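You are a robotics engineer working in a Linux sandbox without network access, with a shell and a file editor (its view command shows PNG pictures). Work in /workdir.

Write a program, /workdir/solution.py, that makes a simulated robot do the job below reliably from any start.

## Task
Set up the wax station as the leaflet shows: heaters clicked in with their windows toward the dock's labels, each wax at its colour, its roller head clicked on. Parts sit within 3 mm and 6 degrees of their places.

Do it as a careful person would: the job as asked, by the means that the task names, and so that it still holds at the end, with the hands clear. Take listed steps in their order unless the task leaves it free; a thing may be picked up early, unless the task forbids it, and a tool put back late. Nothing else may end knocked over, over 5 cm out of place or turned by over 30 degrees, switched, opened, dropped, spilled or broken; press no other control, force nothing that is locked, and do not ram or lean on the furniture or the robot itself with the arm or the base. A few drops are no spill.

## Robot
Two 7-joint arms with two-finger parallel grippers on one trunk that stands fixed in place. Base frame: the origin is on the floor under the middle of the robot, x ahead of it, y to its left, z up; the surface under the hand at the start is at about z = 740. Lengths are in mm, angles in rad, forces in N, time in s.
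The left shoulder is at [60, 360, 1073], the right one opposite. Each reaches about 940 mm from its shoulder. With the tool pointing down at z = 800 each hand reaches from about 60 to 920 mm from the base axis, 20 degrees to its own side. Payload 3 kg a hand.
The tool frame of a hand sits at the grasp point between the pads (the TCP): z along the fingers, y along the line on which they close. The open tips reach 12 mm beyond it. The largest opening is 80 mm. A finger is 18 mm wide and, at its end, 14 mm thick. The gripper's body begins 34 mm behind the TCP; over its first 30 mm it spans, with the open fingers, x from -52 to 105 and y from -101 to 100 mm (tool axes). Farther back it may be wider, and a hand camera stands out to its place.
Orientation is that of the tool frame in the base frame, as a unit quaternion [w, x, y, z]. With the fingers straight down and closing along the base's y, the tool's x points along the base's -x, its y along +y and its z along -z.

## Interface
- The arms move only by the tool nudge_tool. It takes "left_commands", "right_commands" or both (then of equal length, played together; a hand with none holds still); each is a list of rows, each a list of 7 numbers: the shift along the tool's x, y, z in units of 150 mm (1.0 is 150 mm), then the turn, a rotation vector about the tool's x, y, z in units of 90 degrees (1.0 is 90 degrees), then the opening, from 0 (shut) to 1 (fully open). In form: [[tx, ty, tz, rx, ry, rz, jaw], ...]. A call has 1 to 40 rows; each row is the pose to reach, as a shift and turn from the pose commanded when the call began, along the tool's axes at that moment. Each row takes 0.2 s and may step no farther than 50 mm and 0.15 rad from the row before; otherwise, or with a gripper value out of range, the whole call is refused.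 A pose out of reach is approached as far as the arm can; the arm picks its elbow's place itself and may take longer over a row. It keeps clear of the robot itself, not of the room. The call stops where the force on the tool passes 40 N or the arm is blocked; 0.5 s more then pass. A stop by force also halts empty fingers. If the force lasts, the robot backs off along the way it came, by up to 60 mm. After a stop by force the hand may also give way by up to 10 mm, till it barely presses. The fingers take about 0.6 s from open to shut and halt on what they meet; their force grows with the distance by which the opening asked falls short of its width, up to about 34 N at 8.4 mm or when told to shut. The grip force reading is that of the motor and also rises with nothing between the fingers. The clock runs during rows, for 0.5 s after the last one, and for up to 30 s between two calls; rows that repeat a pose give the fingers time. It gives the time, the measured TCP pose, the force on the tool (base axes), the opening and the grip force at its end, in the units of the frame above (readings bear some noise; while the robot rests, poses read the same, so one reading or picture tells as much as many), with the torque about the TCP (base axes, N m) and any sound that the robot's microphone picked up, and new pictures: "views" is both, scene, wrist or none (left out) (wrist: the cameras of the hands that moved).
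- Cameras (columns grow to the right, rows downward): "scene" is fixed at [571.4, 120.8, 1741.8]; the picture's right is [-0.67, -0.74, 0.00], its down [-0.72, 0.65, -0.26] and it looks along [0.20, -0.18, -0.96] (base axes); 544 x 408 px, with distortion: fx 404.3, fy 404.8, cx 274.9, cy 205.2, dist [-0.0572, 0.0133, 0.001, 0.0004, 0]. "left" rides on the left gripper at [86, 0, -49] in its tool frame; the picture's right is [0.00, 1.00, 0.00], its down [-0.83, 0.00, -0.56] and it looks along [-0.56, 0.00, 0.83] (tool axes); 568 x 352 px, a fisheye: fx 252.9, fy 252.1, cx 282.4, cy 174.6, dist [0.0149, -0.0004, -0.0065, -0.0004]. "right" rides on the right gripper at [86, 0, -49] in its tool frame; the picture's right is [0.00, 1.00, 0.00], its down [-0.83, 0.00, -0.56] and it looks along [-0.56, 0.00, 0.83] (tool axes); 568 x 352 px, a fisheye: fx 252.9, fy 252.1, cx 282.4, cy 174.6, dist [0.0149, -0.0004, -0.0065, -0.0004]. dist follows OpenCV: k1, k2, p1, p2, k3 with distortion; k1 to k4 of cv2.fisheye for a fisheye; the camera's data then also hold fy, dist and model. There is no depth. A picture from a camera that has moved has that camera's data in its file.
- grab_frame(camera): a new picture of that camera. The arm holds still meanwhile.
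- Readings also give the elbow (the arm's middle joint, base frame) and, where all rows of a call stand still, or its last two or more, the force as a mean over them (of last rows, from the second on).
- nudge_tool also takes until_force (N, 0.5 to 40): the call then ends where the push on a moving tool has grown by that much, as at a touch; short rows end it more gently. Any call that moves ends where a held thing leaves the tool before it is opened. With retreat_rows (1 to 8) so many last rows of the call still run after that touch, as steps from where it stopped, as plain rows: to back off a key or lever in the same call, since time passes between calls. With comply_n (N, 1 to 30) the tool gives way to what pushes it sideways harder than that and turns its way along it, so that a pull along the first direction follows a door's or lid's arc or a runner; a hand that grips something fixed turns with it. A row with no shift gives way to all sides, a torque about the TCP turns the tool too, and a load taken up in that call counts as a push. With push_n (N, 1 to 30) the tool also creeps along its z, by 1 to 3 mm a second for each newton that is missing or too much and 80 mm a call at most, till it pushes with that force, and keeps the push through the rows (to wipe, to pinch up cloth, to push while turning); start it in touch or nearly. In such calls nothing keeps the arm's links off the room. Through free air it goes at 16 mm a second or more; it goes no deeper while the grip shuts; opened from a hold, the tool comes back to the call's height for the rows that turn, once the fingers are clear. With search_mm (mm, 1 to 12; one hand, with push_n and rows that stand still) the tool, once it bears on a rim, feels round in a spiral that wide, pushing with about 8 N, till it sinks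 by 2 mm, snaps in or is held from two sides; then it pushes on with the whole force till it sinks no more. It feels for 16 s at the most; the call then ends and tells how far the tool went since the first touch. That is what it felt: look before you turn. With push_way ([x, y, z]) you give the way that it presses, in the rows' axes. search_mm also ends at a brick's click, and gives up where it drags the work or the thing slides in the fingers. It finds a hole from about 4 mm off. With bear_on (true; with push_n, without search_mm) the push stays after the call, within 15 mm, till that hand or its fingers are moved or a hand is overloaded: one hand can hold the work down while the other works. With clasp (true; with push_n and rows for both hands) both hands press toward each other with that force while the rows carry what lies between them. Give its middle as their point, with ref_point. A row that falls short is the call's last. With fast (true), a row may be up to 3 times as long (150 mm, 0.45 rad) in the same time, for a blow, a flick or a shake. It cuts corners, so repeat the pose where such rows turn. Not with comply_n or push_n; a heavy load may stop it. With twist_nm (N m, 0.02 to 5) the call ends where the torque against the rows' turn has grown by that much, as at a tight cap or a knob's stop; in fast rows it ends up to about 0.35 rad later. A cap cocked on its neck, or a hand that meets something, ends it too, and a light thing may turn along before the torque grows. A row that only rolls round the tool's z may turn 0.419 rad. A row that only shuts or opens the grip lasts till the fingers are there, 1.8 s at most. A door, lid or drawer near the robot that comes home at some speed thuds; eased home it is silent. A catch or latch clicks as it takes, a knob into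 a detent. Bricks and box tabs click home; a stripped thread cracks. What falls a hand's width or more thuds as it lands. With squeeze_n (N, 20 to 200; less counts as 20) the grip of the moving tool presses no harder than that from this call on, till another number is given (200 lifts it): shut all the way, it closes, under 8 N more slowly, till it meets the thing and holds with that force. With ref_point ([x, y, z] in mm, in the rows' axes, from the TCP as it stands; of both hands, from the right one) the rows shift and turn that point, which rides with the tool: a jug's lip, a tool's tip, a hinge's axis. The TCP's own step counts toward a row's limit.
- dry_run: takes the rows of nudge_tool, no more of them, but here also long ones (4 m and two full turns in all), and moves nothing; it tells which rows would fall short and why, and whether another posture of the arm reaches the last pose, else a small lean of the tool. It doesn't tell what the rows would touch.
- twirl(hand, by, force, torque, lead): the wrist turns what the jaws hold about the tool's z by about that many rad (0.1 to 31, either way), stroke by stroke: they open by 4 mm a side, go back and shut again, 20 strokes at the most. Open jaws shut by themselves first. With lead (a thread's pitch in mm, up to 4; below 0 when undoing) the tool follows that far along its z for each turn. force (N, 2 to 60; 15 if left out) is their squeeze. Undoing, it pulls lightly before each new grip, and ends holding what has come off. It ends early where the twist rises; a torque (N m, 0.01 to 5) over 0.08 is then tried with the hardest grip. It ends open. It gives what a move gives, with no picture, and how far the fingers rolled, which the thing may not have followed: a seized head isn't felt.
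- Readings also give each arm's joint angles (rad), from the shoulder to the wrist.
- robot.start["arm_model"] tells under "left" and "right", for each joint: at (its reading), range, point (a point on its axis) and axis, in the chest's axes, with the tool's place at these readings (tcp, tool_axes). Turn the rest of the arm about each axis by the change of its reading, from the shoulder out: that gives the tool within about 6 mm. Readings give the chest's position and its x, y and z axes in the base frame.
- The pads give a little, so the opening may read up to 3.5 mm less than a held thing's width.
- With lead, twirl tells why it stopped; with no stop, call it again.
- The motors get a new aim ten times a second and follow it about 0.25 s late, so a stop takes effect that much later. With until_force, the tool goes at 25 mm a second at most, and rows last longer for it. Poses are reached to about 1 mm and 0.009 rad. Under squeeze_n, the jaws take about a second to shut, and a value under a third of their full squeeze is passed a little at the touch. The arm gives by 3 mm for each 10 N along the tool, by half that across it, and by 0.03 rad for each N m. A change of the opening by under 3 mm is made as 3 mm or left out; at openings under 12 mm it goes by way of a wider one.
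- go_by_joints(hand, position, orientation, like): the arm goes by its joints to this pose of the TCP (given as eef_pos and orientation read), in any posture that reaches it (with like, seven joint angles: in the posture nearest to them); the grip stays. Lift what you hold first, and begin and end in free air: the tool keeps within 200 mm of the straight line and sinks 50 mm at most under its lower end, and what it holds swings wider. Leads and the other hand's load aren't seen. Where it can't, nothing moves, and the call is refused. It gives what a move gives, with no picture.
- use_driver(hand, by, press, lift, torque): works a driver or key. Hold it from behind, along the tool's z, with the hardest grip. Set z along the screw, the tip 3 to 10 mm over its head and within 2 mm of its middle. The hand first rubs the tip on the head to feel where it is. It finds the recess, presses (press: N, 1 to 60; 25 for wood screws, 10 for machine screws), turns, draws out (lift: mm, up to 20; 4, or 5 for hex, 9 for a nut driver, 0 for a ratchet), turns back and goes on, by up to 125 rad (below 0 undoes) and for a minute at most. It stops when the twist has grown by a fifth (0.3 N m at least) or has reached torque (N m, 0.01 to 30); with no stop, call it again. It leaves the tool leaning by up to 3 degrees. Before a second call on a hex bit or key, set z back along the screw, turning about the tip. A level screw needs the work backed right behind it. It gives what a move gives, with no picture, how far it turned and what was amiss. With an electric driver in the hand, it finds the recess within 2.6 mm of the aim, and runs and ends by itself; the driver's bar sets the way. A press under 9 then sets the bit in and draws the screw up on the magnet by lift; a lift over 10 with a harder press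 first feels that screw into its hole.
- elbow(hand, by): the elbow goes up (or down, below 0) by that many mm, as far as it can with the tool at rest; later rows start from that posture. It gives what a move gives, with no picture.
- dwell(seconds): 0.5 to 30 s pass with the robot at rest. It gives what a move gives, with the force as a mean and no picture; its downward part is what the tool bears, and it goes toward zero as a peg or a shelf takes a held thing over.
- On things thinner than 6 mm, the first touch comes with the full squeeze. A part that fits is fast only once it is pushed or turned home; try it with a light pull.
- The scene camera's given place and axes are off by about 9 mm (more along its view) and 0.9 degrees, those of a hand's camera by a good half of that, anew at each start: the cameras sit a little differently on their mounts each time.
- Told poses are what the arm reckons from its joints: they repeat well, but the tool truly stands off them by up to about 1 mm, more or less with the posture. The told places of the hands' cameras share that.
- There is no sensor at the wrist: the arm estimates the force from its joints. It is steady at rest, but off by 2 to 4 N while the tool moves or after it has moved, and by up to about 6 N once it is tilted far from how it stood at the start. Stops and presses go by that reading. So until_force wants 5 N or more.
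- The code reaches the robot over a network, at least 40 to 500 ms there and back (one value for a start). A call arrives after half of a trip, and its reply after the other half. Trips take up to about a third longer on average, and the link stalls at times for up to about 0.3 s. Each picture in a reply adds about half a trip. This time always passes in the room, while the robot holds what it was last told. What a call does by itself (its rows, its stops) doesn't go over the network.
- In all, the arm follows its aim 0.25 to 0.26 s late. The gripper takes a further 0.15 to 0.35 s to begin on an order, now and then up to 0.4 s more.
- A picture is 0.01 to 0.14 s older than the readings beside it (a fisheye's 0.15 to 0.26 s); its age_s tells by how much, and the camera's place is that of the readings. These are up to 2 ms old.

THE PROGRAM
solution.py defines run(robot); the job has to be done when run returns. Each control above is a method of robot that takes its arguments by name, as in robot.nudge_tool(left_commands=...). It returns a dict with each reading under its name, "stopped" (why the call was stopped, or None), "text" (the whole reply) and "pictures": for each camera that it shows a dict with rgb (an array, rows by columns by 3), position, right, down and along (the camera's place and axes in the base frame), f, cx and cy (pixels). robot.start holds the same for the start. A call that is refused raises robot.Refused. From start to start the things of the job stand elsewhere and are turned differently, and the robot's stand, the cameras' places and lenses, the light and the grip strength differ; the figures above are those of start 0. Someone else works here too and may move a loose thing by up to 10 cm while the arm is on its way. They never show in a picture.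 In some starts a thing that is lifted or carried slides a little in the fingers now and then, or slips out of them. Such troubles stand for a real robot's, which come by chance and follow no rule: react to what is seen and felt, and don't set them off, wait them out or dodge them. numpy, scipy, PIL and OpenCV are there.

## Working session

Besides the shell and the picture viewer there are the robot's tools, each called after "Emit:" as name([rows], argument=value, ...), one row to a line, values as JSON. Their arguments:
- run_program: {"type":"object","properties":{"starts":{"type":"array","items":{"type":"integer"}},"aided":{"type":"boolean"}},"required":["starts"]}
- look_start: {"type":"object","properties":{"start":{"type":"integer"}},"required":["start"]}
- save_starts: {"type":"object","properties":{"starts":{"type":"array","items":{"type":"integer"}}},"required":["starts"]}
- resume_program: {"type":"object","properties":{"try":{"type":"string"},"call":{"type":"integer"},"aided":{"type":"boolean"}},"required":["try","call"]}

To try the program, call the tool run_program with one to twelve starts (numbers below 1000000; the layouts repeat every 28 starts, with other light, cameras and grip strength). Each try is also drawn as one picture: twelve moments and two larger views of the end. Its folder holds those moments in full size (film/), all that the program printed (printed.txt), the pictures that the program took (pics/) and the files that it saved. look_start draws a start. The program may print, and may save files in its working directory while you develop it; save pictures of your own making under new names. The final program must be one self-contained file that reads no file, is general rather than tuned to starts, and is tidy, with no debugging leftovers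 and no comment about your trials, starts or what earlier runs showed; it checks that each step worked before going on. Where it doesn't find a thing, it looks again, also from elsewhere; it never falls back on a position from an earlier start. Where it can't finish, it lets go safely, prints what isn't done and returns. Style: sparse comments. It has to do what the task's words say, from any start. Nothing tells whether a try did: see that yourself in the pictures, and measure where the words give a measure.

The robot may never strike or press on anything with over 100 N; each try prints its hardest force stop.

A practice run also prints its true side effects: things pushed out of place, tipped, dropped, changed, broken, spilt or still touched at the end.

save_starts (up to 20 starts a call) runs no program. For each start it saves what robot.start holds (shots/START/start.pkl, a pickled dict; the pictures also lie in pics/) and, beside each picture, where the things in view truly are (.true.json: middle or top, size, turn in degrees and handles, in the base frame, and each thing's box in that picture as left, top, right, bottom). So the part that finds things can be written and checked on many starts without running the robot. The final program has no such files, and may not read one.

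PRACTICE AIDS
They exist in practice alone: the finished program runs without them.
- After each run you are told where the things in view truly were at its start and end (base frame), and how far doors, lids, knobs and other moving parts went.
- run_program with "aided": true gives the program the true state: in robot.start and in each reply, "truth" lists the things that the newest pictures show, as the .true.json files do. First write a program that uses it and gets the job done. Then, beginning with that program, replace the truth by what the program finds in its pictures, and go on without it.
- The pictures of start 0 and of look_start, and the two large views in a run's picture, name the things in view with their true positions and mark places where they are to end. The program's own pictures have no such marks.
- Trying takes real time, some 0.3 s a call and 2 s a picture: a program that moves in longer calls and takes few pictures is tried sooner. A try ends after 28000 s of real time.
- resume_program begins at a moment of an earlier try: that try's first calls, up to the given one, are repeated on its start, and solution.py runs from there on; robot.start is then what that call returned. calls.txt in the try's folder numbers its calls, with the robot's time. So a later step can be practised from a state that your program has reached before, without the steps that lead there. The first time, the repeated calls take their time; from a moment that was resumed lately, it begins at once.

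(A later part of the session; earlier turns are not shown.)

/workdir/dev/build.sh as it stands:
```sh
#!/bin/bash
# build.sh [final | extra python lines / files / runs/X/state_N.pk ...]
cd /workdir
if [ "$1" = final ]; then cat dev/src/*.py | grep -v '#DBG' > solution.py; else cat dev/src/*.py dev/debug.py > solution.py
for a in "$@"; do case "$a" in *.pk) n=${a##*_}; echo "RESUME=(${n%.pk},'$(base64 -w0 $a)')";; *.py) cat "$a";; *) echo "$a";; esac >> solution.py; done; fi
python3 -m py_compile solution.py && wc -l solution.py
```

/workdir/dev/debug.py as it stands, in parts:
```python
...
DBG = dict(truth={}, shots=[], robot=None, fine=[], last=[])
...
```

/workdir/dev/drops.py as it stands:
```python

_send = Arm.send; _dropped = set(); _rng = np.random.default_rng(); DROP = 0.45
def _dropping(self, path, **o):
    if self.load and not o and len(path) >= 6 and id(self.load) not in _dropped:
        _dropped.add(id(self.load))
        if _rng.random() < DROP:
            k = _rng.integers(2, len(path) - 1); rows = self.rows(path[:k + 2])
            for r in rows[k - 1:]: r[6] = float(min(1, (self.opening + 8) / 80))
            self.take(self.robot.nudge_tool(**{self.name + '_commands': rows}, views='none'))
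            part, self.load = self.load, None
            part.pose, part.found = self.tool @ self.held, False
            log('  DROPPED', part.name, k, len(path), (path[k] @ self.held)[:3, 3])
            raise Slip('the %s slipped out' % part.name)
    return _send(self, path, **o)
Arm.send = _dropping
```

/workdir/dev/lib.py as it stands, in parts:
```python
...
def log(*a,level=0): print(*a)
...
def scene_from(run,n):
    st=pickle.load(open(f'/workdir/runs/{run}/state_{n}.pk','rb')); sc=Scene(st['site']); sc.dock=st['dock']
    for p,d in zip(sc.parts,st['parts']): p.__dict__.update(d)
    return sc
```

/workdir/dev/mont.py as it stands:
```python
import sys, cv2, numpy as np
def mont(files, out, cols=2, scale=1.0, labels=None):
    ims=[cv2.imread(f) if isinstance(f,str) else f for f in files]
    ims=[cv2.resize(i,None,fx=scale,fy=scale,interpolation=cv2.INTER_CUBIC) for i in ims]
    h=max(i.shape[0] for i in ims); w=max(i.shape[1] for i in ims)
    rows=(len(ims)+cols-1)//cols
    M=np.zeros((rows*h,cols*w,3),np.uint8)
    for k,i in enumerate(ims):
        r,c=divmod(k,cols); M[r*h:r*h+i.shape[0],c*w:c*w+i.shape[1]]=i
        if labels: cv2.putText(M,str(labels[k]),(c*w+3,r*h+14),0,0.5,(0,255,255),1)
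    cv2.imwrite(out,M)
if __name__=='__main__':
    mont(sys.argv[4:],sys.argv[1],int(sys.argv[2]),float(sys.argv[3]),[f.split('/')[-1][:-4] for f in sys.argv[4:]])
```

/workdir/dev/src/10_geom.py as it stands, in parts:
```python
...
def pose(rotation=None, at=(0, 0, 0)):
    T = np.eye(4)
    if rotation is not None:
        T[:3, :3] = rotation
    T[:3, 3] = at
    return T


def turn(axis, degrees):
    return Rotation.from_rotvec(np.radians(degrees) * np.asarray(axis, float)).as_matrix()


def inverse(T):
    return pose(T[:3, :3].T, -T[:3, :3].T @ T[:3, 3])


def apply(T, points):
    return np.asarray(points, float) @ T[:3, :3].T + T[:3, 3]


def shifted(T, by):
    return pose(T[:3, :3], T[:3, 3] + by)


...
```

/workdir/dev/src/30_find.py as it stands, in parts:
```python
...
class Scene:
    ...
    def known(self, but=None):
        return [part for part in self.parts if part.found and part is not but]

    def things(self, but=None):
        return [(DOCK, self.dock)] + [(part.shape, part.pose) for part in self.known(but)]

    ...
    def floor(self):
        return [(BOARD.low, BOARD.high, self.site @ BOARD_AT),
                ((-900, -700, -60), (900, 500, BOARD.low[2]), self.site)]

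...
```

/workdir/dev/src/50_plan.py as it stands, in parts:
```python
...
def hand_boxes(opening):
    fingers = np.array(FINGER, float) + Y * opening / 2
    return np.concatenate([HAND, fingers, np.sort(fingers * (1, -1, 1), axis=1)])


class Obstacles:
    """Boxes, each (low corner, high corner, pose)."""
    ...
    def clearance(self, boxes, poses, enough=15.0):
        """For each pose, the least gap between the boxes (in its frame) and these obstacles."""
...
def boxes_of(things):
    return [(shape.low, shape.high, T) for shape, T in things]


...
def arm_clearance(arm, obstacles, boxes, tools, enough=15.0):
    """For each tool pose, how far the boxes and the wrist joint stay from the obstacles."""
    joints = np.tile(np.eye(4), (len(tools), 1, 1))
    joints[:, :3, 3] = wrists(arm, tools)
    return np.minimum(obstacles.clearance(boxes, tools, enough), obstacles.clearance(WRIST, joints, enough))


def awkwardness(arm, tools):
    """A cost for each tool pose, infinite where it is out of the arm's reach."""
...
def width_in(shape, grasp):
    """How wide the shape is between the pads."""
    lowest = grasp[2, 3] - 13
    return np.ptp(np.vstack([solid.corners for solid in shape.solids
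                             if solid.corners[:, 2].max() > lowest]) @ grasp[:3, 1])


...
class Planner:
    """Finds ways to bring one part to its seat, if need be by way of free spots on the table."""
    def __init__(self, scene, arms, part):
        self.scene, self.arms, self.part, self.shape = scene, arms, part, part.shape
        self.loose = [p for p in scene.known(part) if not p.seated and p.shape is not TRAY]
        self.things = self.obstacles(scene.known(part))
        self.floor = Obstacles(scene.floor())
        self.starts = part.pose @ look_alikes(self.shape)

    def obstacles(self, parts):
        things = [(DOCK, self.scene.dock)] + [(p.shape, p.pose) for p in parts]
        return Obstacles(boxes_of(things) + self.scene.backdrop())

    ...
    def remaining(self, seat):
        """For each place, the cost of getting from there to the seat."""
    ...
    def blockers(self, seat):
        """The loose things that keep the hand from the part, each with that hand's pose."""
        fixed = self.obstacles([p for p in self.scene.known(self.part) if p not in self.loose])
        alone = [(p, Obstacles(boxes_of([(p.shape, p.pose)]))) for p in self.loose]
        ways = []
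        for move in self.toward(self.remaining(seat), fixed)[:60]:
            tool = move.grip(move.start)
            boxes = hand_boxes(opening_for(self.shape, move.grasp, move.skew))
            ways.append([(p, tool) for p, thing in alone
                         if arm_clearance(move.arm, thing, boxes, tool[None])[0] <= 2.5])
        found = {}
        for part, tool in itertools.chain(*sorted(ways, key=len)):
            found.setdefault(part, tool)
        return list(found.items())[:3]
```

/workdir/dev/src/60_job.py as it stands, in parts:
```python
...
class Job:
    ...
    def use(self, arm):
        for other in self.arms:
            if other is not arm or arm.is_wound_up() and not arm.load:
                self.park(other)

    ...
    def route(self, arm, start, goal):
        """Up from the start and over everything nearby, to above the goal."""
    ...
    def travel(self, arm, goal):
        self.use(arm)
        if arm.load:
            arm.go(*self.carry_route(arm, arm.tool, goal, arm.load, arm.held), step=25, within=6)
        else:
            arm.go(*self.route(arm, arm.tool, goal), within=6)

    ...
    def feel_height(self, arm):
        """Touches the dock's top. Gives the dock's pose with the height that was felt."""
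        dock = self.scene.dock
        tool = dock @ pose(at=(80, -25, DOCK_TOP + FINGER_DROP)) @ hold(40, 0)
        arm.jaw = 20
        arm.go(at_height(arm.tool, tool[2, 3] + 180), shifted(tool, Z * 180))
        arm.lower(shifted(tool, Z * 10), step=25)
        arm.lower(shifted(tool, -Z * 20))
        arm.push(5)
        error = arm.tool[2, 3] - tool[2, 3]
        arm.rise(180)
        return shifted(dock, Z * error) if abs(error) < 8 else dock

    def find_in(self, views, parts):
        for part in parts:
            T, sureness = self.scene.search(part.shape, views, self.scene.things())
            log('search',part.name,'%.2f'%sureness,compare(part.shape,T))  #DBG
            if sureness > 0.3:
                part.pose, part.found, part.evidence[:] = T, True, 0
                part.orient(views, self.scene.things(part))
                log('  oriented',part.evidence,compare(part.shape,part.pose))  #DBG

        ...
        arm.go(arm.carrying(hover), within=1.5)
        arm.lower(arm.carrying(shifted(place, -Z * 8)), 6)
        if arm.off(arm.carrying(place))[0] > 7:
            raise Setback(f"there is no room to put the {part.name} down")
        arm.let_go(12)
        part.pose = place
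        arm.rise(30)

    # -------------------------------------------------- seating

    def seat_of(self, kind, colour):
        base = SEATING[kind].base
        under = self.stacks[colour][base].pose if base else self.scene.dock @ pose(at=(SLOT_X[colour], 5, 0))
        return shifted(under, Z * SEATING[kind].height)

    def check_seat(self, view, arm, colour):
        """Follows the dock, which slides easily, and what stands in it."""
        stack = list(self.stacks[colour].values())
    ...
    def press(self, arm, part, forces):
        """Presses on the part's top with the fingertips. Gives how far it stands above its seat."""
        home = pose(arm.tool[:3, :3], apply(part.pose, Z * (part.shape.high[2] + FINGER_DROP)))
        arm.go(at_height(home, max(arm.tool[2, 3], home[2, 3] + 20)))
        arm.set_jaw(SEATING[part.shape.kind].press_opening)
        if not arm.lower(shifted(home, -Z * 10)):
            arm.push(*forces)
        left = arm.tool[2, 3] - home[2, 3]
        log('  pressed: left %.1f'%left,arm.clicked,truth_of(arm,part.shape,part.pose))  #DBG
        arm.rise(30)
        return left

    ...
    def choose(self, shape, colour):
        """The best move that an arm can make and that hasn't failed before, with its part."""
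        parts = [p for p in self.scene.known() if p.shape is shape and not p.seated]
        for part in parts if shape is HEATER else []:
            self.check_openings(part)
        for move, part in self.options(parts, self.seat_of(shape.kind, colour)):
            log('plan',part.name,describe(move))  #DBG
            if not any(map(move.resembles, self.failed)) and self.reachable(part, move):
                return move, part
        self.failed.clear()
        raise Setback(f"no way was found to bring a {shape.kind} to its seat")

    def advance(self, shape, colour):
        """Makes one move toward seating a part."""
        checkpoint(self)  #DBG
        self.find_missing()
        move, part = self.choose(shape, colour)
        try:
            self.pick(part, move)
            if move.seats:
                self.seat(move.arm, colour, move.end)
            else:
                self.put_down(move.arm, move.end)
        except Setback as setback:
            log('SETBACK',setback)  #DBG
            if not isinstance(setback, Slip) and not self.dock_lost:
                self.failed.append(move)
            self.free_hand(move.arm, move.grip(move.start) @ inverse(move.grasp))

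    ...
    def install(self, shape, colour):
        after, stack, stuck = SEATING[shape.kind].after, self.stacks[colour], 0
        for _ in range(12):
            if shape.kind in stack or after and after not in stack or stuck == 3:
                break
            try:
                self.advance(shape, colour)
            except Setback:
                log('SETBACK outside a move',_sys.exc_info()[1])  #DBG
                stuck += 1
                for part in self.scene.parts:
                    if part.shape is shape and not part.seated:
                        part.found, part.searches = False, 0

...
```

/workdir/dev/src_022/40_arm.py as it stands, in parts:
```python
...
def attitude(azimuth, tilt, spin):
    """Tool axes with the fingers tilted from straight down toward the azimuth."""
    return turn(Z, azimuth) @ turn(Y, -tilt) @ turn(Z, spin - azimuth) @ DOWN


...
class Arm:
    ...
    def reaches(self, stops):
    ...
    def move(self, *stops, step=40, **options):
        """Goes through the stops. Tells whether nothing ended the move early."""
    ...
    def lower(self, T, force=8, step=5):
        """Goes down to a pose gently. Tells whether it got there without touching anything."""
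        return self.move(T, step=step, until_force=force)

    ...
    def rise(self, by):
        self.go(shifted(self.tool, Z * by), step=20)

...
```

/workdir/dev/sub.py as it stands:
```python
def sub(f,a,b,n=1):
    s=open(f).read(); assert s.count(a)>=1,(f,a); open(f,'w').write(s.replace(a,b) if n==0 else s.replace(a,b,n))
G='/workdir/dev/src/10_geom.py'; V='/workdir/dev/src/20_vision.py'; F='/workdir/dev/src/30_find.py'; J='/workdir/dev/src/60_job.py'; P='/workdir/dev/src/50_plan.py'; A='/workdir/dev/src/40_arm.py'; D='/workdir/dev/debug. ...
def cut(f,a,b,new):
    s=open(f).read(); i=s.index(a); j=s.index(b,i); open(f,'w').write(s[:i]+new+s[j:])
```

Emit:
run_program(starts=[0,4,7,15,21,26], aided=true)

```text
start 0: the program crashed; ended at 383 s after 226 calls; force stops 0; side effects: wx heater1 is still touched; picture: runs/024_start0/film.png
truly, at the start (base frame, mm): wax heater dock middle [853.0, -26.0, 766.0], turned -90.0 degrees; honey wax cartridge middle [785.0, -313.0, 806.0], turned -58.0 degrees; clear roller cover middle [733.0, 84.0, 772.0], turned -86.0 degrees; rose wax cartridge middle [854.0, -288.0, 806.0], turned -86.0 degrees; clear roller cover middle [733.0, -16.0, 772.0], turned -93.0 degrees; aloe wax cartridge middle [698.0, -422.0, 752.0], turned -173.0 degrees; clear roller cover middle [716.0, -98.0, 772.0], turned -154.0 degrees; after wax oil bottle middle [668.0, -186.0, 804.0], turned -90.0 degrees; roll-on heater middle [673.0, 229.0, 798.0], turned -82.0 degrees; yellow roller head middle [653.0, 14.0, 762.0], turned -85.0 degrees; roll-on heater middle [763.0, 217.0, 798.0], turned -95.0 degrees; pink roller head middle [653.0, -76.0, 762.0], turned -98.0 degrees; roll-on heater middle [853.0,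 229.0, 798.0], turned -87.0 degrees; green roller head middle [653.0, 104.0, 762.0], turned -90.0 degrees; scrap tray middle [885.0, -425.0, 752.0], turned -90.0 degrees; wax station board middle [768.0, -26.0, 744.0], turned -90.0 degrees
truly, at the end (base frame, mm): wax heater dock middle [853.0, -26.0, 766.0], turned -90.0 degrees; honey wax cartridge middle [785.0, -313.0, 806.0], turned -58.0 degrees; clear roller cover middle [733.0, 84.0, 772.0], turned -86.0 degrees; rose wax cartridge middle [854.0, -288.0, 806.0], turned -86.0 degrees; clear roller cover middle [733.0, -16.0, 772.0], turned -93.0 degrees; aloe wax cartridge middle [698.0, -422.0, 752.0], turned -173.0 degrees; clear roller cover middle [716.0, -98.0, 772.0], turned -154.0 degrees; after wax oil bottle middle [669.0, -186.0, 804.0], turned -90.0 degrees; roll-on heater middle [858.0, -71.0, 816.0], turned -90.0 degrees; yellow roller head middle [653.0, 14.0, 762.0], turned -85.0 degrees; roll-on heater middle [815.0, 3.0, 945.0], turned -90.0 degrees; pink roller head middle [653.0, -76.0, 762.0], turned -98.0 degrees; roll-on heater middle [858.0, 79.0, 816.0], turned -90.0 degrees; green roller head middle [653.0, 104.0, 762.0], turned -90.0 degrees; wax station board middle [768.0, -26.0, 744.0], turned -90.0 degrees; wax station leaflet middle [1097.0, -117.0, 873.0], turned -97.0 degrees
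Traceback (most recent call last):
  File "solution.py", line 1885, in run
    job.work()
    ~~~~~~~~^^
  File "solution.py", line 1860, in work
    self.install(shape, colour)
    ~~~~~~~~~~~~^^^^^^^^^^^^^^^
  File "solution.py", line 1833, in install
    self.advance(shape, colour)
    ~~~~~~~~~~~~^^^^^^^^^^^^^^^
  File "solution.py", line 1803, in advance
    self.seat(move.arm, colour, move.end)
    ~~~~~~~~~^^^^^^^^^^^^^^^^^^^^^^^^^^^^
  File "solution.py", line 1737, in seat
    left = max(self.insert(arm, colour, spun), 0)
               ~~~~~~~~~~~^^^^^^^^^^^^^^^^^^^
  File "solution.py", line 1682, in insert
    self.sight(arm, colour, before, 0.05 if attempt else 0.15)
    ~~~~~~~~~~^^^^^^^^^^^^^^^^^^^^^^^^^^^^^^^^^^^^^^^^^^^^^^^^
  File "solution.py", line 1659, in sight
    clear = max(self.clear_heights(arm, [tool], arm.load, held, 5)[0] for held in (arm.held, slid))
  File "solution.py", line 1659, in <genexpr>
    clear = max(self.clear_heights(arm, [tool], arm.load, held, 5)[0] for held in (arm.held, slid))
                ~~~~~~~~~~~~~~~~~~^^^^^^^^^^^^^^^^^^^^^^^^^^^^^^^^
  File "solution.py", line 1395, in clear_heights
    boxes = hand_boxes(width_in(part.shape, inverse(held)))
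                       ~~~~~~~~^^^^^^^^^^^^^^^^^^^^^^^^^^^
  File "solution.py", line 1140, in width_in
    return np.ptp(np.vstack([solid.corners for solid in shape.solids
                  ~~~~~~~~~^^^^^^^^^^^^^^^^^^^^^^^^^^^^^^^^^^^^^^^^^
ValueError: need at least one array to concatenate

start 4: the program crashed; ended at 440 s after 219 calls; force stops 0; side effects: wx heater2 is still touched; picture: runs/024_start4/film.png
truly, at the start (base frame, mm): wax heater dock middle [855.0, 20.0, 766.0], turned -90.0 degrees; honey wax cartridge middle [722.0, -375.0, 752.0], turned 143.0 degrees; clear roller cover middle [735.0, 130.0, 772.0], turned -86.0 degrees; rose wax cartridge middle [855.0, -242.0, 806.0], turned -86.0 degrees; clear roller cover middle [720.0, 44.0, 772.0], turned 131.0 degrees; aloe wax cartridge middle [697.0, -273.0, 806.0], turned -150.0 degrees; clear roller cover middle [751.0, -42.0, 772.0], turned 83.0 degrees; after wax oil bottle middle [670.0, -140.0, 804.0], turned -90.0 degrees; roll-on heater middle [675.0, 275.0, 798.0], turned -82.0 degrees; yellow roller head middle [655.0, 60.0, 762.0], turned -85.0 degrees; roll-on heater middle [765.0, 263.0, 798.0], turned -95.0 degrees; pink roller head middle [655.0, -30.0, 762.0], turned -98.0 degrees; roll-on heater middle [855.0, 275.0, 798.0], turned -87.0 degrees; green roller head middle [655.0, 150.0, 762.0], turned -90.0 degrees; wax station board middle [770.0, 20.0, 744.0], turned -90.0 degrees
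truly, at the end (base frame, mm): wax heater dock middle [855.0, 20.0, 766.0], turned -90.0 degrees; honey wax cartridge middle [722.0, -375.0, 752.0], turned 143.0 degrees; clear roller cover middle [735.0, 130.0, 772.0], turned -86.0 degrees; rose wax cartridge middle [855.0, -242.0, 806.0], turned -86.0 degrees; clear roller cover middle [720.0, 44.0, 772.0], turned 131.0 degrees; aloe wax cartridge middle [697.0, -273.0, 806.0], turned -150.0 degrees; clear roller cover middle [751.0, -42.0, 772.0], turned 83.0 degrees; after wax oil bottle middle [670.0, -140.0, 804.0], turned -90.0 degrees; roll-on heater middle [860.0, -25.0, 816.0], turned -90.0 degrees; yellow roller head middle [655.0, 60.0, 762.0], turned -85.0 degrees; roll-on heater middle [860.0, 125.0, 816.0], turned -90.0 degrees; pink roller head middle [655.0, -30.0, 762.0], turned -98.0 degrees; roll-on heater middle [814.0, 50.0, 945.0], turned -90.0 degrees; green roller head middle [655.0, 150.0, 762.0], turned -90.0 degrees; wax station board middle [770.0, 20.0, 744.0], turned -90.0 degrees; wax station leaflet middle [1074.0, 58.0, 873.0], turned -90.0 degrees
Traceback (most recent call last):
  File "solution.py", line 1885, in run
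    job.work()
    ~~~~~~~~^^
  File "solution.py", line 1860, in work
    self.install(shape, colour)
    ~~~~~~~~~~~~^^^^^^^^^^^^^^^
  File "solution.py", line 1833, in install
    self.advance(shape, colour)
    ~~~~~~~~~~~~^^^^^^^^^^^^^^^
  File "solution.py", line 1803, in advance
    self.seat(move.arm, colour, move.end)
    ~~~~~~~~~^^^^^^^^^^^^^^^^^^^^^^^^^^^^
  File "solution.py", line 1737, in seat
    left = max(self.insert(arm, colour, spun), 0)
               ~~~~~~~~~~~^^^^^^^^^^^^^^^^^^^
  File "solution.py", line 1682, in insert
    self.sight(arm, colour, before, 0.05 if attempt else 0.15)
    ~~~~~~~~~~^^^^^^^^^^^^^^^^^^^^^^^^^^^^^^^^^^^^^^^^^^^^^^^^
  File "solution.py", line 1659, in sight
    clear = max(self.clear_heights(arm, [tool], arm.load, held, 5)[0] for held in (arm.held, slid))
  File "solution.py", line 1659, in <genexpr>
    clear = max(self.clear_heights(arm, [tool], arm.load, held, 5)[0] for held in (arm.held, slid))
                ~~~~~~~~~~~~~~~~~~^^^^^^^^^^^^^^^^^^^^^^^^^^^^^^^^
  File "solution.py", line 1395, in clear_heights
    boxes = hand_boxes(width_in(part.shape, inverse(held)))
                       ~~~~~~~~^^^^^^^^^^^^^^^^^^^^^^^^^^^
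  File "solution.py", line 1140, in width_in
    return np.ptp(np.vstack([solid.corners for solid in shape.solids
                  ~~~~~~~~~^^^^^^^^^^^^^^^^^^^^^^^^^^^^^^^^^^^^^^^^^
ValueError: need at least one array to concatenate

start 7: the program crashed; ended at 439 s after 239 calls; force stops 0; side effects: wx heater1 is still touched; picture: runs/024_start7/film.png
truly, at the start (base frame, mm): wax heater dock middle [855.0, 20.0, 766.0], turned -90.0 degrees; honey wax cartridge middle [717.0, -233.0, 806.0], turned 57.0 degrees; clear roller cover middle [735.0, 130.0, 772.0], turned -86.0 degrees; rose wax cartridge middle [855.0, -242.0, 806.0], turned -86.0 degrees; clear roller cover middle [718.0, 7.0, 772.0], turned 13.0 degrees; aloe wax cartridge middle [660.0, -367.0, 752.0], turned -28.0 degrees; clear roller cover middle [740.0, -78.0, 772.0], turned 2.0 degrees; after wax oil bottle middle [670.0, -140.0, 804.0], turned -90.0 degrees; roll-on heater middle [675.0, 275.0, 798.0], turned -82.0 degrees; yellow roller head middle [655.0, 60.0, 762.0], turned -85.0 degrees; roll-on heater middle [765.0, 263.0, 798.0], turned -95.0 degrees; pink roller head middle [655.0, -30.0, 762.0], turned -98.0 degrees; roll-on heater middle [855.0, 275.0, 798.0], turned -87.0 degrees; green roller head middle [655.0, 150.0, 762.0], turned -90.0 degrees; wax station board middle [770.0, 20.0, 744.0], turned -90.0 degrees
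truly, at the end (base frame, mm): wax heater dock middle [855.0, 20.0, 766.0], turned -90.0 degrees; honey wax cartridge middle [717.0, -233.0, 806.0], turned 57.0 degrees; clear roller cover middle [735.0, 130.0, 772.0], turned -86.0 degrees; rose wax cartridge middle [855.0, -242.0, 806.0], turned -86.0 degrees; clear roller cover middle [718.0, 7.0, 772.0], turned 13.0 degrees; aloe wax cartridge middle [660.0, -367.0, 752.0], turned -28.0 degrees; clear roller cover middle [740.0, -78.0, 772.0], turned 2.0 degrees; after wax oil bottle middle [670.0, -140.0, 804.0], turned -90.0 degrees; roll-on heater middle [860.0, -25.0, 816.0], turned -90.0 degrees; yellow roller head middle [655.0, 60.0, 762.0], turned -85.0 degrees; roll-on heater middle [814.0, 50.0, 945.0], turned -90.0 degrees; pink roller head middle [655.0, -30.0, 762.0], turned -98.0 degrees; roll-on heater middle [860.0, 125.0, 816.0], turned -89.0 degrees; green roller head middle [655.0, 150.0, 762.0], turned -90.0 degrees; wax station board middle [770.0, 20.0, 744.0], turned -90.0 degrees; wax station leaflet middle [1076.0, -7.0, 873.0], turned -86.0 degrees
Traceback (most recent call last):
  File "solution.py", line 1885, in run
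    job.work()
    ~~~~~~~~^^
  File "solution.py", line 1860, in work
    self.install(shape, colour)
    ~~~~~~~~~~~~^^^^^^^^^^^^^^^
  File "solution.py", line 1833, in install
    self.advance(shape, colour)
    ~~~~~~~~~~~~^^^^^^^^^^^^^^^
  File "solution.py", line 1803, in advance
    self.seat(move.arm, colour, move.end)
    ~~~~~~~~~^^^^^^^^^^^^^^^^^^^^^^^^^^^^
  File "solution.py", line 1737, in seat
    left = max(self.insert(arm, colour, spun), 0)
               ~~~~~~~~~~~^^^^^^^^^^^^^^^^^^^
  File "solution.py", line 1682, in insert
    self.sight(arm, colour, before, 0.05 if attempt else 0.15)
    ~~~~~~~~~~^^^^^^^^^^^^^^^^^^^^^^^^^^^^^^^^^^^^^^^^^^^^^^^^
  File "solution.py", line 1659, in sight
    clear = max(self.clear_heights(arm, [tool], arm.load, held, 5)[0] for held in (arm.held, slid))
  File "solution.py", line 1659, in <genexpr>
    clear = max(self.clear_heights(arm, [tool], arm.load, held, 5)[0] for held in (arm.held, slid))
                ~~~~~~~~~~~~~~~~~~^^^^^^^^^^^^^^^^^^^^^^^^^^^^^^^^
  File "solution.py", line 1395, in clear_heights
    boxes = hand_boxes(width_in(part.shape, inverse(held)))
                       ~~~~~~~~^^^^^^^^^^^^^^^^^^^^^^^^^^^
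  File "solution.py", line 1140, in width_in
    return np.ptp(np.vstack([solid.corners for solid in shape.solids
                  ~~~~~~~~~^^^^^^^^^^^^^^^^^^^^^^^^^^^^^^^^^^^^^^^^^
ValueError: need at least one array to concatenate

start 15: the program crashed; ended at 1070 s after 588 calls; force stops 0; side effects: wx cover0 is still touched; picture: runs/024_start15/film.png
truly, at the start (base frame, mm): wax heater dock middle [847.0, 29.0, 766.0], turned -90.0 degrees; honey wax cartridge middle [705.0, -384.0, 752.0], turned -36.0 degrees; clear roller cover middle [727.0, 139.0, 772.0], turned -86.0 degrees; rose wax cartridge middle [848.0, -233.0, 806.0], turned -86.0 degrees; clear roller cover middle [739.0, 43.0, 772.0], turned 9.0 degrees; aloe wax cartridge middle [614.0, -365.0, 752.0], turned 163.0 degrees; clear roller cover middle [728.0, -22.0, 772.0], turned -141.0 degrees; after wax oil bottle middle [663.0, -131.0, 804.0], turned -90.0 degrees; roll-on heater middle [667.0, 284.0, 798.0], turned -82.0 degrees; yellow roller head middle [647.0, 69.0, 762.0], turned -85.0 degrees; roll-on heater middle [757.0, 272.0, 798.0], turned -95.0 degrees; pink roller head middle [647.0, -21.0, 762.0], turned -98.0 degrees; roll-on heater middle [847.0, 284.0, 798.0], turned -87.0 degrees; green roller head middle [647.0, 159.0, 762.0], turned -90.0 degrees; wax station board middle [762.0, 29.0, 744.0], turned -90.0 degrees
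truly, at the end (base frame, mm): wax heater dock middle [848.0, 29.0, 766.0], turned -90.0 degrees; honey wax cartridge middle [852.0, 134.0, 832.0], turned 90.0 degrees; clear roller cover middle [806.0, -17.0, 962.0], turned -89.0 degrees; rose wax cartridge middle [848.0, -233.0, 806.0], turned -86.0 degrees; clear roller cover middle [752.0, 318.0, 772.0], turned 10.0 degrees; aloe wax cartridge middle [852.0, -16.0, 832.0], turned -90.0 degrees; clear roller cover middle [726.0, 1.0, 763.0], turned -117.0 degrees; after wax oil bottle middle [663.0, -131.0, 804.0], turned -90.0 degrees; roll-on heater middle [853.0, -16.0, 816.0], turned -90.0 degrees; yellow roller head middle [644.0, 66.0, 758.0], turned -120.0 degrees; roll-on heater middle [852.0, 134.0, 816.0], turned -90.0 degrees; pink roller head middle [648.0, -21.0, 762.0], turned -98.0 degrees; roll-on heater middle [779.0, 223.0, 766.0], turned -79.0 degrees; green roller head middle [852.0, -16.0, 896.0], turned -89.0 degrees; wax station board middle [762.0, 29.0, 744.0], turned -90.0 degrees; wax station leaflet middle [1107.0, -63.0, 873.0], turned -105.0 degrees
Traceback (most recent call last):
  File "solution.py", line 1885, in run
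    job.work()
    ~~~~~~~~^^
  File "solution.py", line 1860, in work
    self.install(shape, colour)
    ~~~~~~~~~~~~^^^^^^^^^^^^^^^
  File "solution.py", line 1833, in install
    self.advance(shape, colour)
    ~~~~~~~~~~~~^^^^^^^^^^^^^^^
  File "solution.py", line 1803, in advance
    self.seat(move.arm, colour, move.end)
    ~~~~~~~~~^^^^^^^^^^^^^^^^^^^^^^^^^^^^
  File "solution.py", line 1737, in seat
    left = max(self.insert(arm, colour, spun), 0)
               ~~~~~~~~~~~^^^^^^^^^^^^^^^^^^^
  File "solution.py", line 1682, in insert
    self.sight(arm, colour, before, 0.05 if attempt else 0.15)
    ~~~~~~~~~~^^^^^^^^^^^^^^^^^^^^^^^^^^^^^^^^^^^^^^^^^^^^^^^^
  File "solution.py", line 1659, in sight
    clear = max(self.clear_heights(arm, [tool], arm.load, held, 5)[0] for held in (arm.held, slid))
  File "solution.py", line 1659, in <genexpr>
    clear = max(self.clear_heights(arm, [tool], arm.load, held, 5)[0] for held in (arm.held, slid))
                ~~~~~~~~~~~~~~~~~~^^^^^^^^^^^^^^^^^^^^^^^^^^^^^^^^
  File "solution.py", line 1395, in clear_heights
    boxes = hand_boxes(width_in(part.shape, inverse(held)))
                       ~~~~~~~~^^^^^^^^^^^^^^^^^^^^^^^^^^^
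  File "solution.py", line 1140, in width_in
    return np.ptp(np.vstack([solid.corners for solid in shape.solids
                  ~~~~~~~~~^^^^^^^^^^^^^^^^^^^^^^^^^^^^^^^^^^^^^^^^^
ValueError: need at least one array to concatenate

start 21: the program crashed; ended at 311 s after 183 calls; force stops 1, the hardest at 40 N; side effects: wx heater2 is still touched; picture: runs/024_start21/film.png
truly, at the start (base frame, mm): wax heater dock middle [855.0, 20.0, 766.0], turned -90.0 degrees; honey wax cartridge middle [632.0, -379.0, 752.0], turned -50.0 degrees; clear roller cover middle [735.0, 130.0, 772.0], turned -86.0 degrees; rose wax cartridge middle [855.0, -242.0, 806.0], turned -86.0 degrees; clear roller cover middle [764.0, 33.0, 772.0], turned 105.0 degrees; aloe wax cartridge middle [675.0, -230.0, 806.0], turned -81.0 degrees; clear roller cover middle [735.0, -70.0, 772.0], turned -83.0 degrees; after wax oil bottle middle [670.0, -140.0, 804.0], turned -90.0 degrees; roll-on heater middle [675.0, 275.0, 798.0], turned -82.0 degrees; yellow roller head middle [655.0, 60.0, 762.0], turned -85.0 degrees; roll-on heater middle [765.0, 263.0, 798.0], turned -95.0 degrees; pink roller head middle [655.0, -30.0, 762.0], turned -98.0 degrees; roll-on heater middle [855.0, 275.0, 798.0], turned -87.0 degrees; green roller head middle [655.0, 150.0, 762.0], turned -90.0 degrees
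truly, at the end (base frame, mm): wax heater dock middle [855.0, 20.0, 766.0], turned -90.0 degrees; honey wax cartridge middle [632.0, -379.0, 752.0], turned -50.0 degrees; clear roller cover middle [735.0, 130.0, 772.0], turned -86.0 degrees; rose wax cartridge middle [855.0, -242.0, 806.0], turned -86.0 degrees; clear roller cover middle [764.0, 33.0, 772.0], turned 105.0 degrees; aloe wax cartridge middle [675.0, -230.0, 806.0], turned -81.0 degrees; clear roller cover middle [735.0, -70.0, 772.0], turned -83.0 degrees; after wax oil bottle middle [670.0, -140.0, 804.0], turned -90.0 degrees; roll-on heater middle [860.0, -25.0, 816.0], turned -90.0 degrees; yellow roller head middle [655.0, 60.0, 762.0], turned -85.0 degrees; roll-on heater middle [860.0, 125.0, 816.0], turned -91.0 degrees; pink roller head middle [655.0, -30.0, 762.0], turned -98.0 degrees; roll-on heater middle [815.0, 49.0, 945.0], turned -90.0 degrees; green roller head middle [655.0, 150.0, 762.0], turned -90.0 degrees; wax station board middle [770.0, 20.0, 744.0], turned -90.0 degrees; wax station leaflet middle [1090.0, -47.0, 873.0], turned -93.0 degrees
Traceback (most recent call last):
  File "solution.py", line 1885, in run
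    job.work()
    ~~~~~~~~^^
  File "solution.py", line 1860, in work
    self.install(shape, colour)
    ~~~~~~~~~~~~^^^^^^^^^^^^^^^
  File "solution.py", line 1833, in install
    self.advance(shape, colour)
    ~~~~~~~~~~~~^^^^^^^^^^^^^^^
  File "solution.py", line 1803, in advance
    self.seat(move.arm, colour, move.end)
    ~~~~~~~~~^^^^^^^^^^^^^^^^^^^^^^^^^^^^
  File "solution.py", line 1737, in seat
    left = max(self.insert(arm, colour, spun), 0)
               ~~~~~~~~~~~^^^^^^^^^^^^^^^^^^^
  File "solution.py", line 1682, in insert
    self.sight(arm, colour, before, 0.05 if attempt else 0.15)
    ~~~~~~~~~~^^^^^^^^^^^^^^^^^^^^^^^^^^^^^^^^^^^^^^^^^^^^^^^^
  File "solution.py", line 1659, in sight
    clear = max(self.clear_heights(arm, [tool], arm.load, held, 5)[0] for held in (arm.held, slid))
  File "solution.py", line 1659, in <genexpr>
    clear = max(self.clear_heights(arm, [tool], arm.load, held, 5)[0] for held in (arm.held, slid))
                ~~~~~~~~~~~~~~~~~~^^^^^^^^^^^^^^^^^^^^^^^^^^^^^^^^
  File "solution.py", line 1395, in clear_heights
    boxes = hand_boxes(width_in(part.shape, inverse(held)))
                       ~~~~~~~~^^^^^^^^^^^^^^^^^^^^^^^^^^^
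  File "solution.py", line 1140, in width_in
    return np.ptp(np.vstack([solid.corners for solid in shape.solids
                  ~~~~~~~~~^^^^^^^^^^^^^^^^^^^^^^^^^^^^^^^^^^^^^^^^^
ValueError: need at least one array to concatenate

start 26: the program crashed; ended at 218 s after 123 calls; force stops 0; side effects: wx heater2 is still touched; picture: runs/024_start26/film.png
truly, at the start (base frame, mm): wax heater dock middle [853.0, 16.0, 766.0], turned -90.0 degrees; honey wax cartridge middle [763.0, -234.0, 806.0], turned -96.0 degrees; clear roller cover middle [733.0, 126.0, 772.0], turned -86.0 degrees; rose wax cartridge middle [853.0, -246.0, 806.0], turned -86.0 degrees; clear roller cover middle [733.0, 26.0, 772.0], turned -93.0 degrees; aloe wax cartridge middle [654.0, -296.0, 806.0], turned -141.0 degrees; clear roller cover middle [757.0, -75.0, 772.0], turned 7.0 degrees; after wax oil bottle middle [668.0, -144.0, 804.0], turned -90.0 degrees; roll-on heater middle [673.0, 271.0, 798.0], turned -82.0 degrees; yellow roller head middle [653.0, 56.0, 762.0], turned -85.0 degrees; roll-on heater middle [763.0, 259.0, 798.0], turned -95.0 degrees; pink roller head middle [653.0, -34.0, 762.0], turned -98.0 degrees; roll-on heater middle [853.0, 271.0, 798.0], turned -87.0 degrees; green roller head middle [653.0, 146.0, 762.0], turned -90.0 degrees; wax station board middle [768.0, 16.0, 744.0], turned -90.0 degrees
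truly, at the end (base frame, mm): wax heater dock middle [853.0, 16.0, 766.0], turned -90.0 degrees; honey wax cartridge middle [763.0, -234.0, 806.0], turned -96.0 degrees; clear roller cover middle [733.0, 126.0, 772.0], turned -86.0 degrees; rose wax cartridge middle [853.0, -246.0, 806.0], turned -86.0 degrees; clear roller cover middle [733.0, 26.0, 772.0], turned -93.0 degrees; aloe wax cartridge middle [654.0, -296.0, 806.0], turned -141.0 degrees; clear roller cover middle [757.0, -75.0, 772.0], turned 7.0 degrees; after wax oil bottle middle [668.0, -144.0, 804.0], turned -90.0 degrees; roll-on heater middle [858.0, -29.0, 816.0], turned -90.0 degrees; yellow roller head middle [653.0, 56.0, 762.0], turned -85.0 degrees; roll-on heater middle [858.0, 121.0, 816.0], turned -90.0 degrees; pink roller head middle [653.0, -34.0, 762.0], turned -98.0 degrees; roll-on heater middle [812.0, 47.0, 944.0], turned -90.0 degrees; green roller head middle [653.0, 146.0, 762.0], turned -90.0 degrees; wax station board middle [768.0, 16.0, 744.0], turned -90.0 degrees; wax station leaflet middle [1083.0, 36.0, 873.0], turned -84.0 degrees
Traceback (most recent call last):
  File "solution.py", line 1885, in run
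    job.work()
    ~~~~~~~~^^
  File "solution.py", line 1860, in work
    self.install(shape, colour)
    ~~~~~~~~~~~~^^^^^^^^^^^^^^^
  File "solution.py", line 1833, in install
    self.advance(shape, colour)
    ~~~~~~~~~~~~^^^^^^^^^^^^^^^
  File "solution.py", line 1803, in advance
    self.seat(move.arm, colour, move.end)
    ~~~~~~~~~^^^^^^^^^^^^^^^^^^^^^^^^^^^^
  File "solution.py", line 1737, in seat
    left = max(self.insert(arm, colour, spun), 0)
               ~~~~~~~~~~~^^^^^^^^^^^^^^^^^^^
  File "solution.py", line 1682, in insert
    self.sight(arm, colour, before, 0.05 if attempt else 0.15)
    ~~~~~~~~~~^^^^^^^^^^^^^^^^^^^^^^^^^^^^^^^^^^^^^^^^^^^^^^^^
  File "solution.py", line 1659, in sight
    clear = max(self.clear_heights(arm, [tool], arm.load, held, 5)[0] for held in (arm.held, slid))
  File "solution.py", line 1659, in <genexpr>
    clear = max(self.clear_heights(arm, [tool], arm.load, held, 5)[0] for held in (arm.held, slid))
                ~~~~~~~~~~~~~~~~~~^^^^^^^^^^^^^^^^^^^^^^^^^^^^^^^^
  File "solution.py", line 1395, in clear_heights
    boxes = hand_boxes(width_in(part.shape, inverse(held)))
                       ~~~~~~~~^^^^^^^^^^^^^^^^^^^^^^^^^^^
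  File "solution.py", line 1140, in width_in
    return np.ptp(np.vstack([solid.corners for solid in shape.solids
                  ~~~~~~~~~^^^^^^^^^^^^^^^^^^^^^^^^^^^^^^^^^^^^^^^^^
ValueError: need at least one array to concatenate
```

```bash
cd /workdir; python3 - <<'E'
exec(open('dev/sub.py').read())
sub(P,'lowest = grasp[2, 3] - 13','lowest = min(grasp[2, 3] - 13, shape.high[2] - 1)')
sub(J,'''    except Setback as setback:
        print(f"Stopped: {setback}.")''','''    except Exception as trouble:
        __import__('traceback').print_exc()  #DBG
        print(f"Stopped: {trouble}.")''')
E
dev/ev 024_start15 125 | head -44; grep -B3 -A1 "force on\|passed 40\|was stopped" runs/024_start21/fine.txt | sed 's/ q \[[^]]*\]//; s/\.[0-9]\([] ]\)/\1/g; s/  */ /g' | cut -c1-170 | head
```

```text
===== heater pink
 DROPPED heater 10 15 [824 155 895]
!! the heater slipped out at [821 131 896]
search heater 0.52 at [778 209 776] yaw -89 tilt 90 | err [2 1 4] yaw -89 tilt 90
!! no way was found 
search heater 0.50 at [779 209 781] yaw -89 tilt 90 | err [0 1 -0] yaw -89 tilt 90
!! no way was found 
search heater 0.59 at [779 209 782] yaw -88 tilt 89 | err [0 1 -1] yaw -89 tilt 90
!! no way was found 
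===== wax green
 DROPPED aloe wax 2 15 [631 -311 798]
search aloe wax 0.64 at [613 -364 750] yaw -16 tilt 90 | err [0 -0 1] yaw 163 tilt 90
plan aloe wax right c4 az 73 t 35^ L466 -> az -60 t 55v L436 h85 to [633 -386 740] up skew 0
plan aloe wax right c0 az -60 t 40^ L440 -> az 0 t 40^ L679 h90 SEAT
===== head yellow
 DROPPED yellow head 12 14 [798 127 918]
!! the yellow head slipped out at [811 132 919 ]
search yellow head 0.58 at [768 130 764] yaw -98 tilt 163 | err [2 -1 -2] yaw -97 tilt 180
plan cover left c4 az 99 t 5^ L676 -> az 80 t 5^ L609 h41 to [752 318 748] up skew 0
 DROPPED cover 6 16 [744 142 845 ]
search cover 0.56 at [739 42 772] yaw 8 tilt 0 | err [0 0 -0] yaw 9 tilt 0
plan cover left c3 az -82 t 5v L657 -> az -80 t 5v L607 h41 to [752 318 748] up skew 0
plan green head left c0 az 0 t 5v L526 -> az 0 t 5v L487 h20 to [632 258 748] up skew 0
 DROPPED green head 4 6 [635 238 778]
search green head 0.74 at [638 224 762] yaw 90 tilt 0 | err [-0 0 -0] yaw -90 tilt 0
plan cover right c6 az -5 t 45^ L668 -> az 100 t 45^ L591 h21 to [693 -191 748] up skew 0
!! no way was found 
search yellow head 0.48 at [770 130 769] yaw -97 tilt 166 | err [0 -1 -7] yaw -97 tilt 180
plan yellow head left c29 az 58 t 6v L660 -> az -90 t 47^ L610 h2 to [692 450 756] lying skew 0
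!! things aren't where they were
search heater 0.54 at [781 209 765] yaw 91 tilt 92 | err [0 0 0] yaw -89 tilt 90
plan heater left c15 az -38 t 4^ L644 -> az 90 t 5^ L615 h49 to [752 388 758] lying skew 0
!! things aren't where they were
plan heater left c8 az 0 t 36^ L537 -> az -60 t 55v L573 h93 to [752 438 740] up skew 0
search heater 0.50 at [780 222 768] yaw -78 tilt 90 | err [-1 0 -2] yaw -79 tilt 90
plan yellow head left c37 az -24 t 2v L659 -> az -90 t 57^ L533 h2 to [632 330 764] lying skew 0
plan yellow head left c23 az 90 t 3v L496 -> az 150 t 25^ L677 h7 to [659 56 759] lying skew 0
plan yellow head right c5 az -30 t 35v L614 -> az -20 t 55^ L592 h16 to [647 63 748] up skew 0
!! things aren't where they were
===== cover green
 DROPPED cover 5 14 [764 -18 826]
!! the cover slipped out at [772 -17 827]
search cover 0.56 at [728 1 758] yaw 64 tilt 92 | err [-2 -0 4] yaw -117 tilt 90
plan cover right c0 az 100 t 40^ L580 -> az 1 t 40^ L673 h47 SEAT
dock [854 20 747. ] -90.03920969841444 16 [array([ 3.3, -1.8, 7.8, 0. , -0. , -0. ]), array([ 4.7, 5.4, -2.7, -0. , -0. , -0. ])]
 r 12 {} jaw 20 -> [831. -61 978] off [ 1 -1 0] 0 F [-1 -1 -0] op 19 65 
 r 7 {'until_force': 8} jaw 20 -> [830 -58 808] off [0 1 0] 0 F [-0 -3. -0] op 19 73 
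 r 7 {'until_force': 8} jaw 20 -> [830 -59 799. ] off [ 0 0 21. ] 0 F [ 0 -2 0. ] op 19 75 stopped in row 4 (right hand): the force on the tool passed its limit at 40 N (
 r 8 {'push_n': 5, 'push_way': [-0.6425983615322882, 0.0005117088376713648, 0.7662030304756593], 'comply_n': 3} jaw 20 -> [830 -59 799. ] off [-0 -0 0. ] 0 F [-2 -4. 6] o
--
 in seat heater 0 0.82 0.98 [-0 -0 0]
 r 1 {} jaw 65 -> [859 -25. 905] off [ 0 0 -0] 0 F [ 0. -1 0. ] op 65 149 
 r 3 {} jaw 42 -> [859 -25. 905] off [0. 0. 0.] 0 F [-0 -1 0. ] op 42 150 
 r 7 {'until_force': 8} jaw 42 -> [859 -24. 882. ] off [ 0 1 11. ] 0 F [-0 -2 2] op 42 153 stopped in row 7 (right hand): the force on the tool changed by as much as was 
```

```bash
cd /workdir; python3 - <<'E'
exec(open('dev/sub.py').read())
s=open(P).read()
s+='''
    def shoves(self, length=45.0):
        """Strokes of the shut fingers that push the part toward more room: cost, arm, start, end."""
        T, box, fingers = self.part.pose, np.array([(self.shape.low, self.shape.high)]), hand_boxes(0)
        corners, middle = apply(T, self.shape.corners), apply(T, self.shape.middle)
        itself, strokes = Obstacles(boxes_of([(self.shape, T)])), []
        hands = np.array([pose(attitude(azimuth, tilt, spin)) for tilt in (5, 25, 45)
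                          for azimuth in range(0, 360, 45) for spin in range(0, 360, 45)])
        for way in (turn(Z, degrees) @ X for degrees in range(0, 360, 30)):
            track = np.array([shifted(T, way * length * share) for share in (0, 0.2, 0.5, 1)])
            gaps = self.fixed.clearance(box, track, 40.0)
            goal = apply(inverse(self.scene.site), middle + way * length)[:2]
            if gaps[1:].min() < min(gaps[0] - 1, 5) or np.any(np.abs(goal - (45, -50)) > (430, 150)):
                continue
            merit = gaps[-1] / 3 + self.things.clearance(box, track[-1:], 30.0)[0] / 6 - goal[1] / 30
            behind = middle - way * (np.max((middle - corners) @ way) + 22)
            for arm, z in itertools.product(self.arms, (corners[:, 2].min() + 22, corners[:, 2].max() + 2)):
                starts, ends = (pose(at=(*(behind + way * gone)[:2], z)) @ hands for gone in (0, length + 10))
                room = np.min([arm_clearance(arm, things, fingers, tools) for things, tools in (
                    (itself, starts), (self.floor, starts), (self.things, starts), (self.fixed, ends),
                    (self.fixed, (starts + ends) / 2), (self.floor, ends))], 0)
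                costs = awkwardness(arm, starts) + awkwardness(arm, ends) + np.where(room > 3, -room / 3, np.inf)
                strokes.append((costs.min() - merit, arm, starts[costs.argmin()], ends[costs.argmin()]))
        return sorted((stroke for stroke in strokes if np.isfinite(stroke[0])), key=lambda stroke: stroke[0])
'''
open(P,'w').write(s)
sub(P,'''        fixed = self.obstacles([p for p in self.scene.known(self.part) if p not in self.loose])
''','')
sub(P,'self.remaining(seat), fixed)','self.remaining(seat), self.fixed)')
sub(P,'''        self.floor = Obstacles(scene.floor())
''','''        self.fixed = self.obstacles([p for p in scene.known(part) if p not in self.loose])
        self.floor = Obstacles(scene.floor())
''')
sub(J,'''        self.failed.clear()
        raise Setback''','''        self.failed.clear()
        any(self.shove(part) for part in parts)
        raise Setback''')
sub(J,'''    # -------------------------------------------------- seating
''','''    def shove(self, part):
        """Pushes a part out of a tight place with the fingertips. Tells whether that could be done."""
        for _, arm, start, end in Planner(self.scene, self.arms, part).shoves()[:6]:
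            self.use(arm)
            if arm.reaches([*self.route(arm, arm.tool, start), start, end]):
                log('NOTE shove',part.name,arm.name,start[:3,3],end[:3,3],start[:3,2])  #DBG
                arm.jaw = 0
                self.travel(arm, start)
                if arm.lower(start, step=10):
                    arm.lower(end)
                part.pose = shifted(part.pose, (arm.tool - start)[:3, 3] * (1, 1, 0))
                arm.rise(50)
                return True
        return False

    # -------------------------------------------------- seating
''')
sub(J,'''        any(self.shove(part) for part in parts)
''','''        for part in parts:
            if self.shove(part):
                break
''')
sub(J,'or stuck == 3','or stuck == 4')
sub(J,'for _ in range(12):\n            if shape.kind in stack','for _ in range(14):\n            if shape.kind in stack')
sub(J,'arm.lower(shifted(tool, -Z * 20))','arm.lower(shifted(tool, -Z * 20), step=2)')
sub(J,'if not arm.lower(shifted(home, -Z * 10)):','if not arm.lower(shifted(home, -Z * 10), step=3):')
E
grep -n "CHECKPOINT\|no way\|^search" runs/024_start15/fine.txt | sed -n '14,60p' | grep -B3 "no way" | cut -c1-70 | head -24
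cat > dev/t_x.py <<'E'
exec(open('/workdir/dev/lib.py').read())
np.set_printoptions(precision=1)
L=open('/workdir/runs/024_start15/fine.txt').read().split('\n')
for i,l in enumerate(L):
    if 'no way' in l:
        cp=[int(x.split()[-1]) for x in L[:i] if 'CHECKPOINT' in x][-1]
        nx=[int(x.split()[-1]) for x in L[i:] if 'CHECKPOINT' in x][0]
        sc=scene_from('024_start15',nx)
        for p in sc.parts:
            if not p.found and p.pose is not None:
                t=time.time(); S=Planner(sc,arms,p).shoves()
                print(cp,nx,p.name,apply(p.pose,p.shape.middle),p.pose[2,:3],len(S),'%.0fs'%(time.time()-t))
                for c,a,s,e in S[:2]: print('    %.1f'%c,a.name,s[:3,3],e[:3,3],s[:3,2])
E
OMP_NUM_THREADS=1 python3 dev/t_x.py
```

```text
161:  CHECKPOINT 111
178:  CHECKPOINT 124
189:search heater 0.52 at [778.  209.7 776.9] yaw -89 tilt 90 | true-m
195:SETBACK outside a move no way was found to bring a heater to its s
196:  CHECKPOINT 136
208:search heater 0.50 at [779.6 209.4 781.7] yaw -89 tilt 90 | true-m
214:SETBACK outside a move no way was found to bring a heater to its s
215:  CHECKPOINT 149
226:search heater 0.59 at [779.8 209.8 782.1] yaw -88 tilt 89 | true-m
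232:SETBACK outside a move no way was found to bring a heater to its s
--
532:  CHECKPOINT 391
542:search green roller head 0.74 at [638.3 224.8 762.4] yaw 90 tilt 0
566:  CHECKPOINT 419
567:SETBACK outside a move no way was found to bring a head to its sea
124 136 heater [778.  209.7 776.9] [-0.6  0.8  0. ] 7 0s
    -25.6 left [778.  154.4 809.5] [778.  209.4 809.5] [ 0.3 -0.3 -0.9]
    -22.5 left [815.2 145.3 809.5] [787.7 192.9 809.5] [ 0.4  0.  -0.9]
136 149 heater [779.6 209.4 781.7] [ 0.6  0.8 -0. ] 8 0s
    -25.6 left [779.6 154.2 814.3] [779.6 209.2 814.3] [ 0.4  0.  -0.9]
    -21.8 left [816.8 145.  814.3] [789.3 192.7 814.3] [ 0.4  0.  -0.9]
149 162 heater [779.8 209.8 782.1] [0.6 0.8 0. ] 8 0s
    -25.6 left [779.8 154.6 815.8] [779.8 209.6 815.8] [ 0.4  0.  -0.9]
    -21.9 left [817.  145.4 815.8] [789.5 193.1 815.8] [ 0.4  0.  -0.9]
419 420 yellow roller head [769.5 128.5 764.8] [-0.   0.3 -1. ] 2 1s
    -7.8 left [769.5  82.  783.2] [769.5 137.  783.2] [ 0.1  0.  -1. ]
    -6.7 left [769.5  82.  773. ] [769.5 137.  773. ] [ 0.1  0.  -1. ]
```

```bash
cd /workdir; python3 - <<'E'
exec(open('dev/sub.py').read())
sub(J,'                    arm.lower(end)\n','                    arm.move(end, step=5, until_force=8)\n')
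sub(J,"__import__('traceback').print_exc()  #DBG","log('NOTE CRASH',__import__('traceback').format_exc()[-600:])  #DBG")
E
dev/build.sh dev/drops.py
```

```text
2019 solution.py
```

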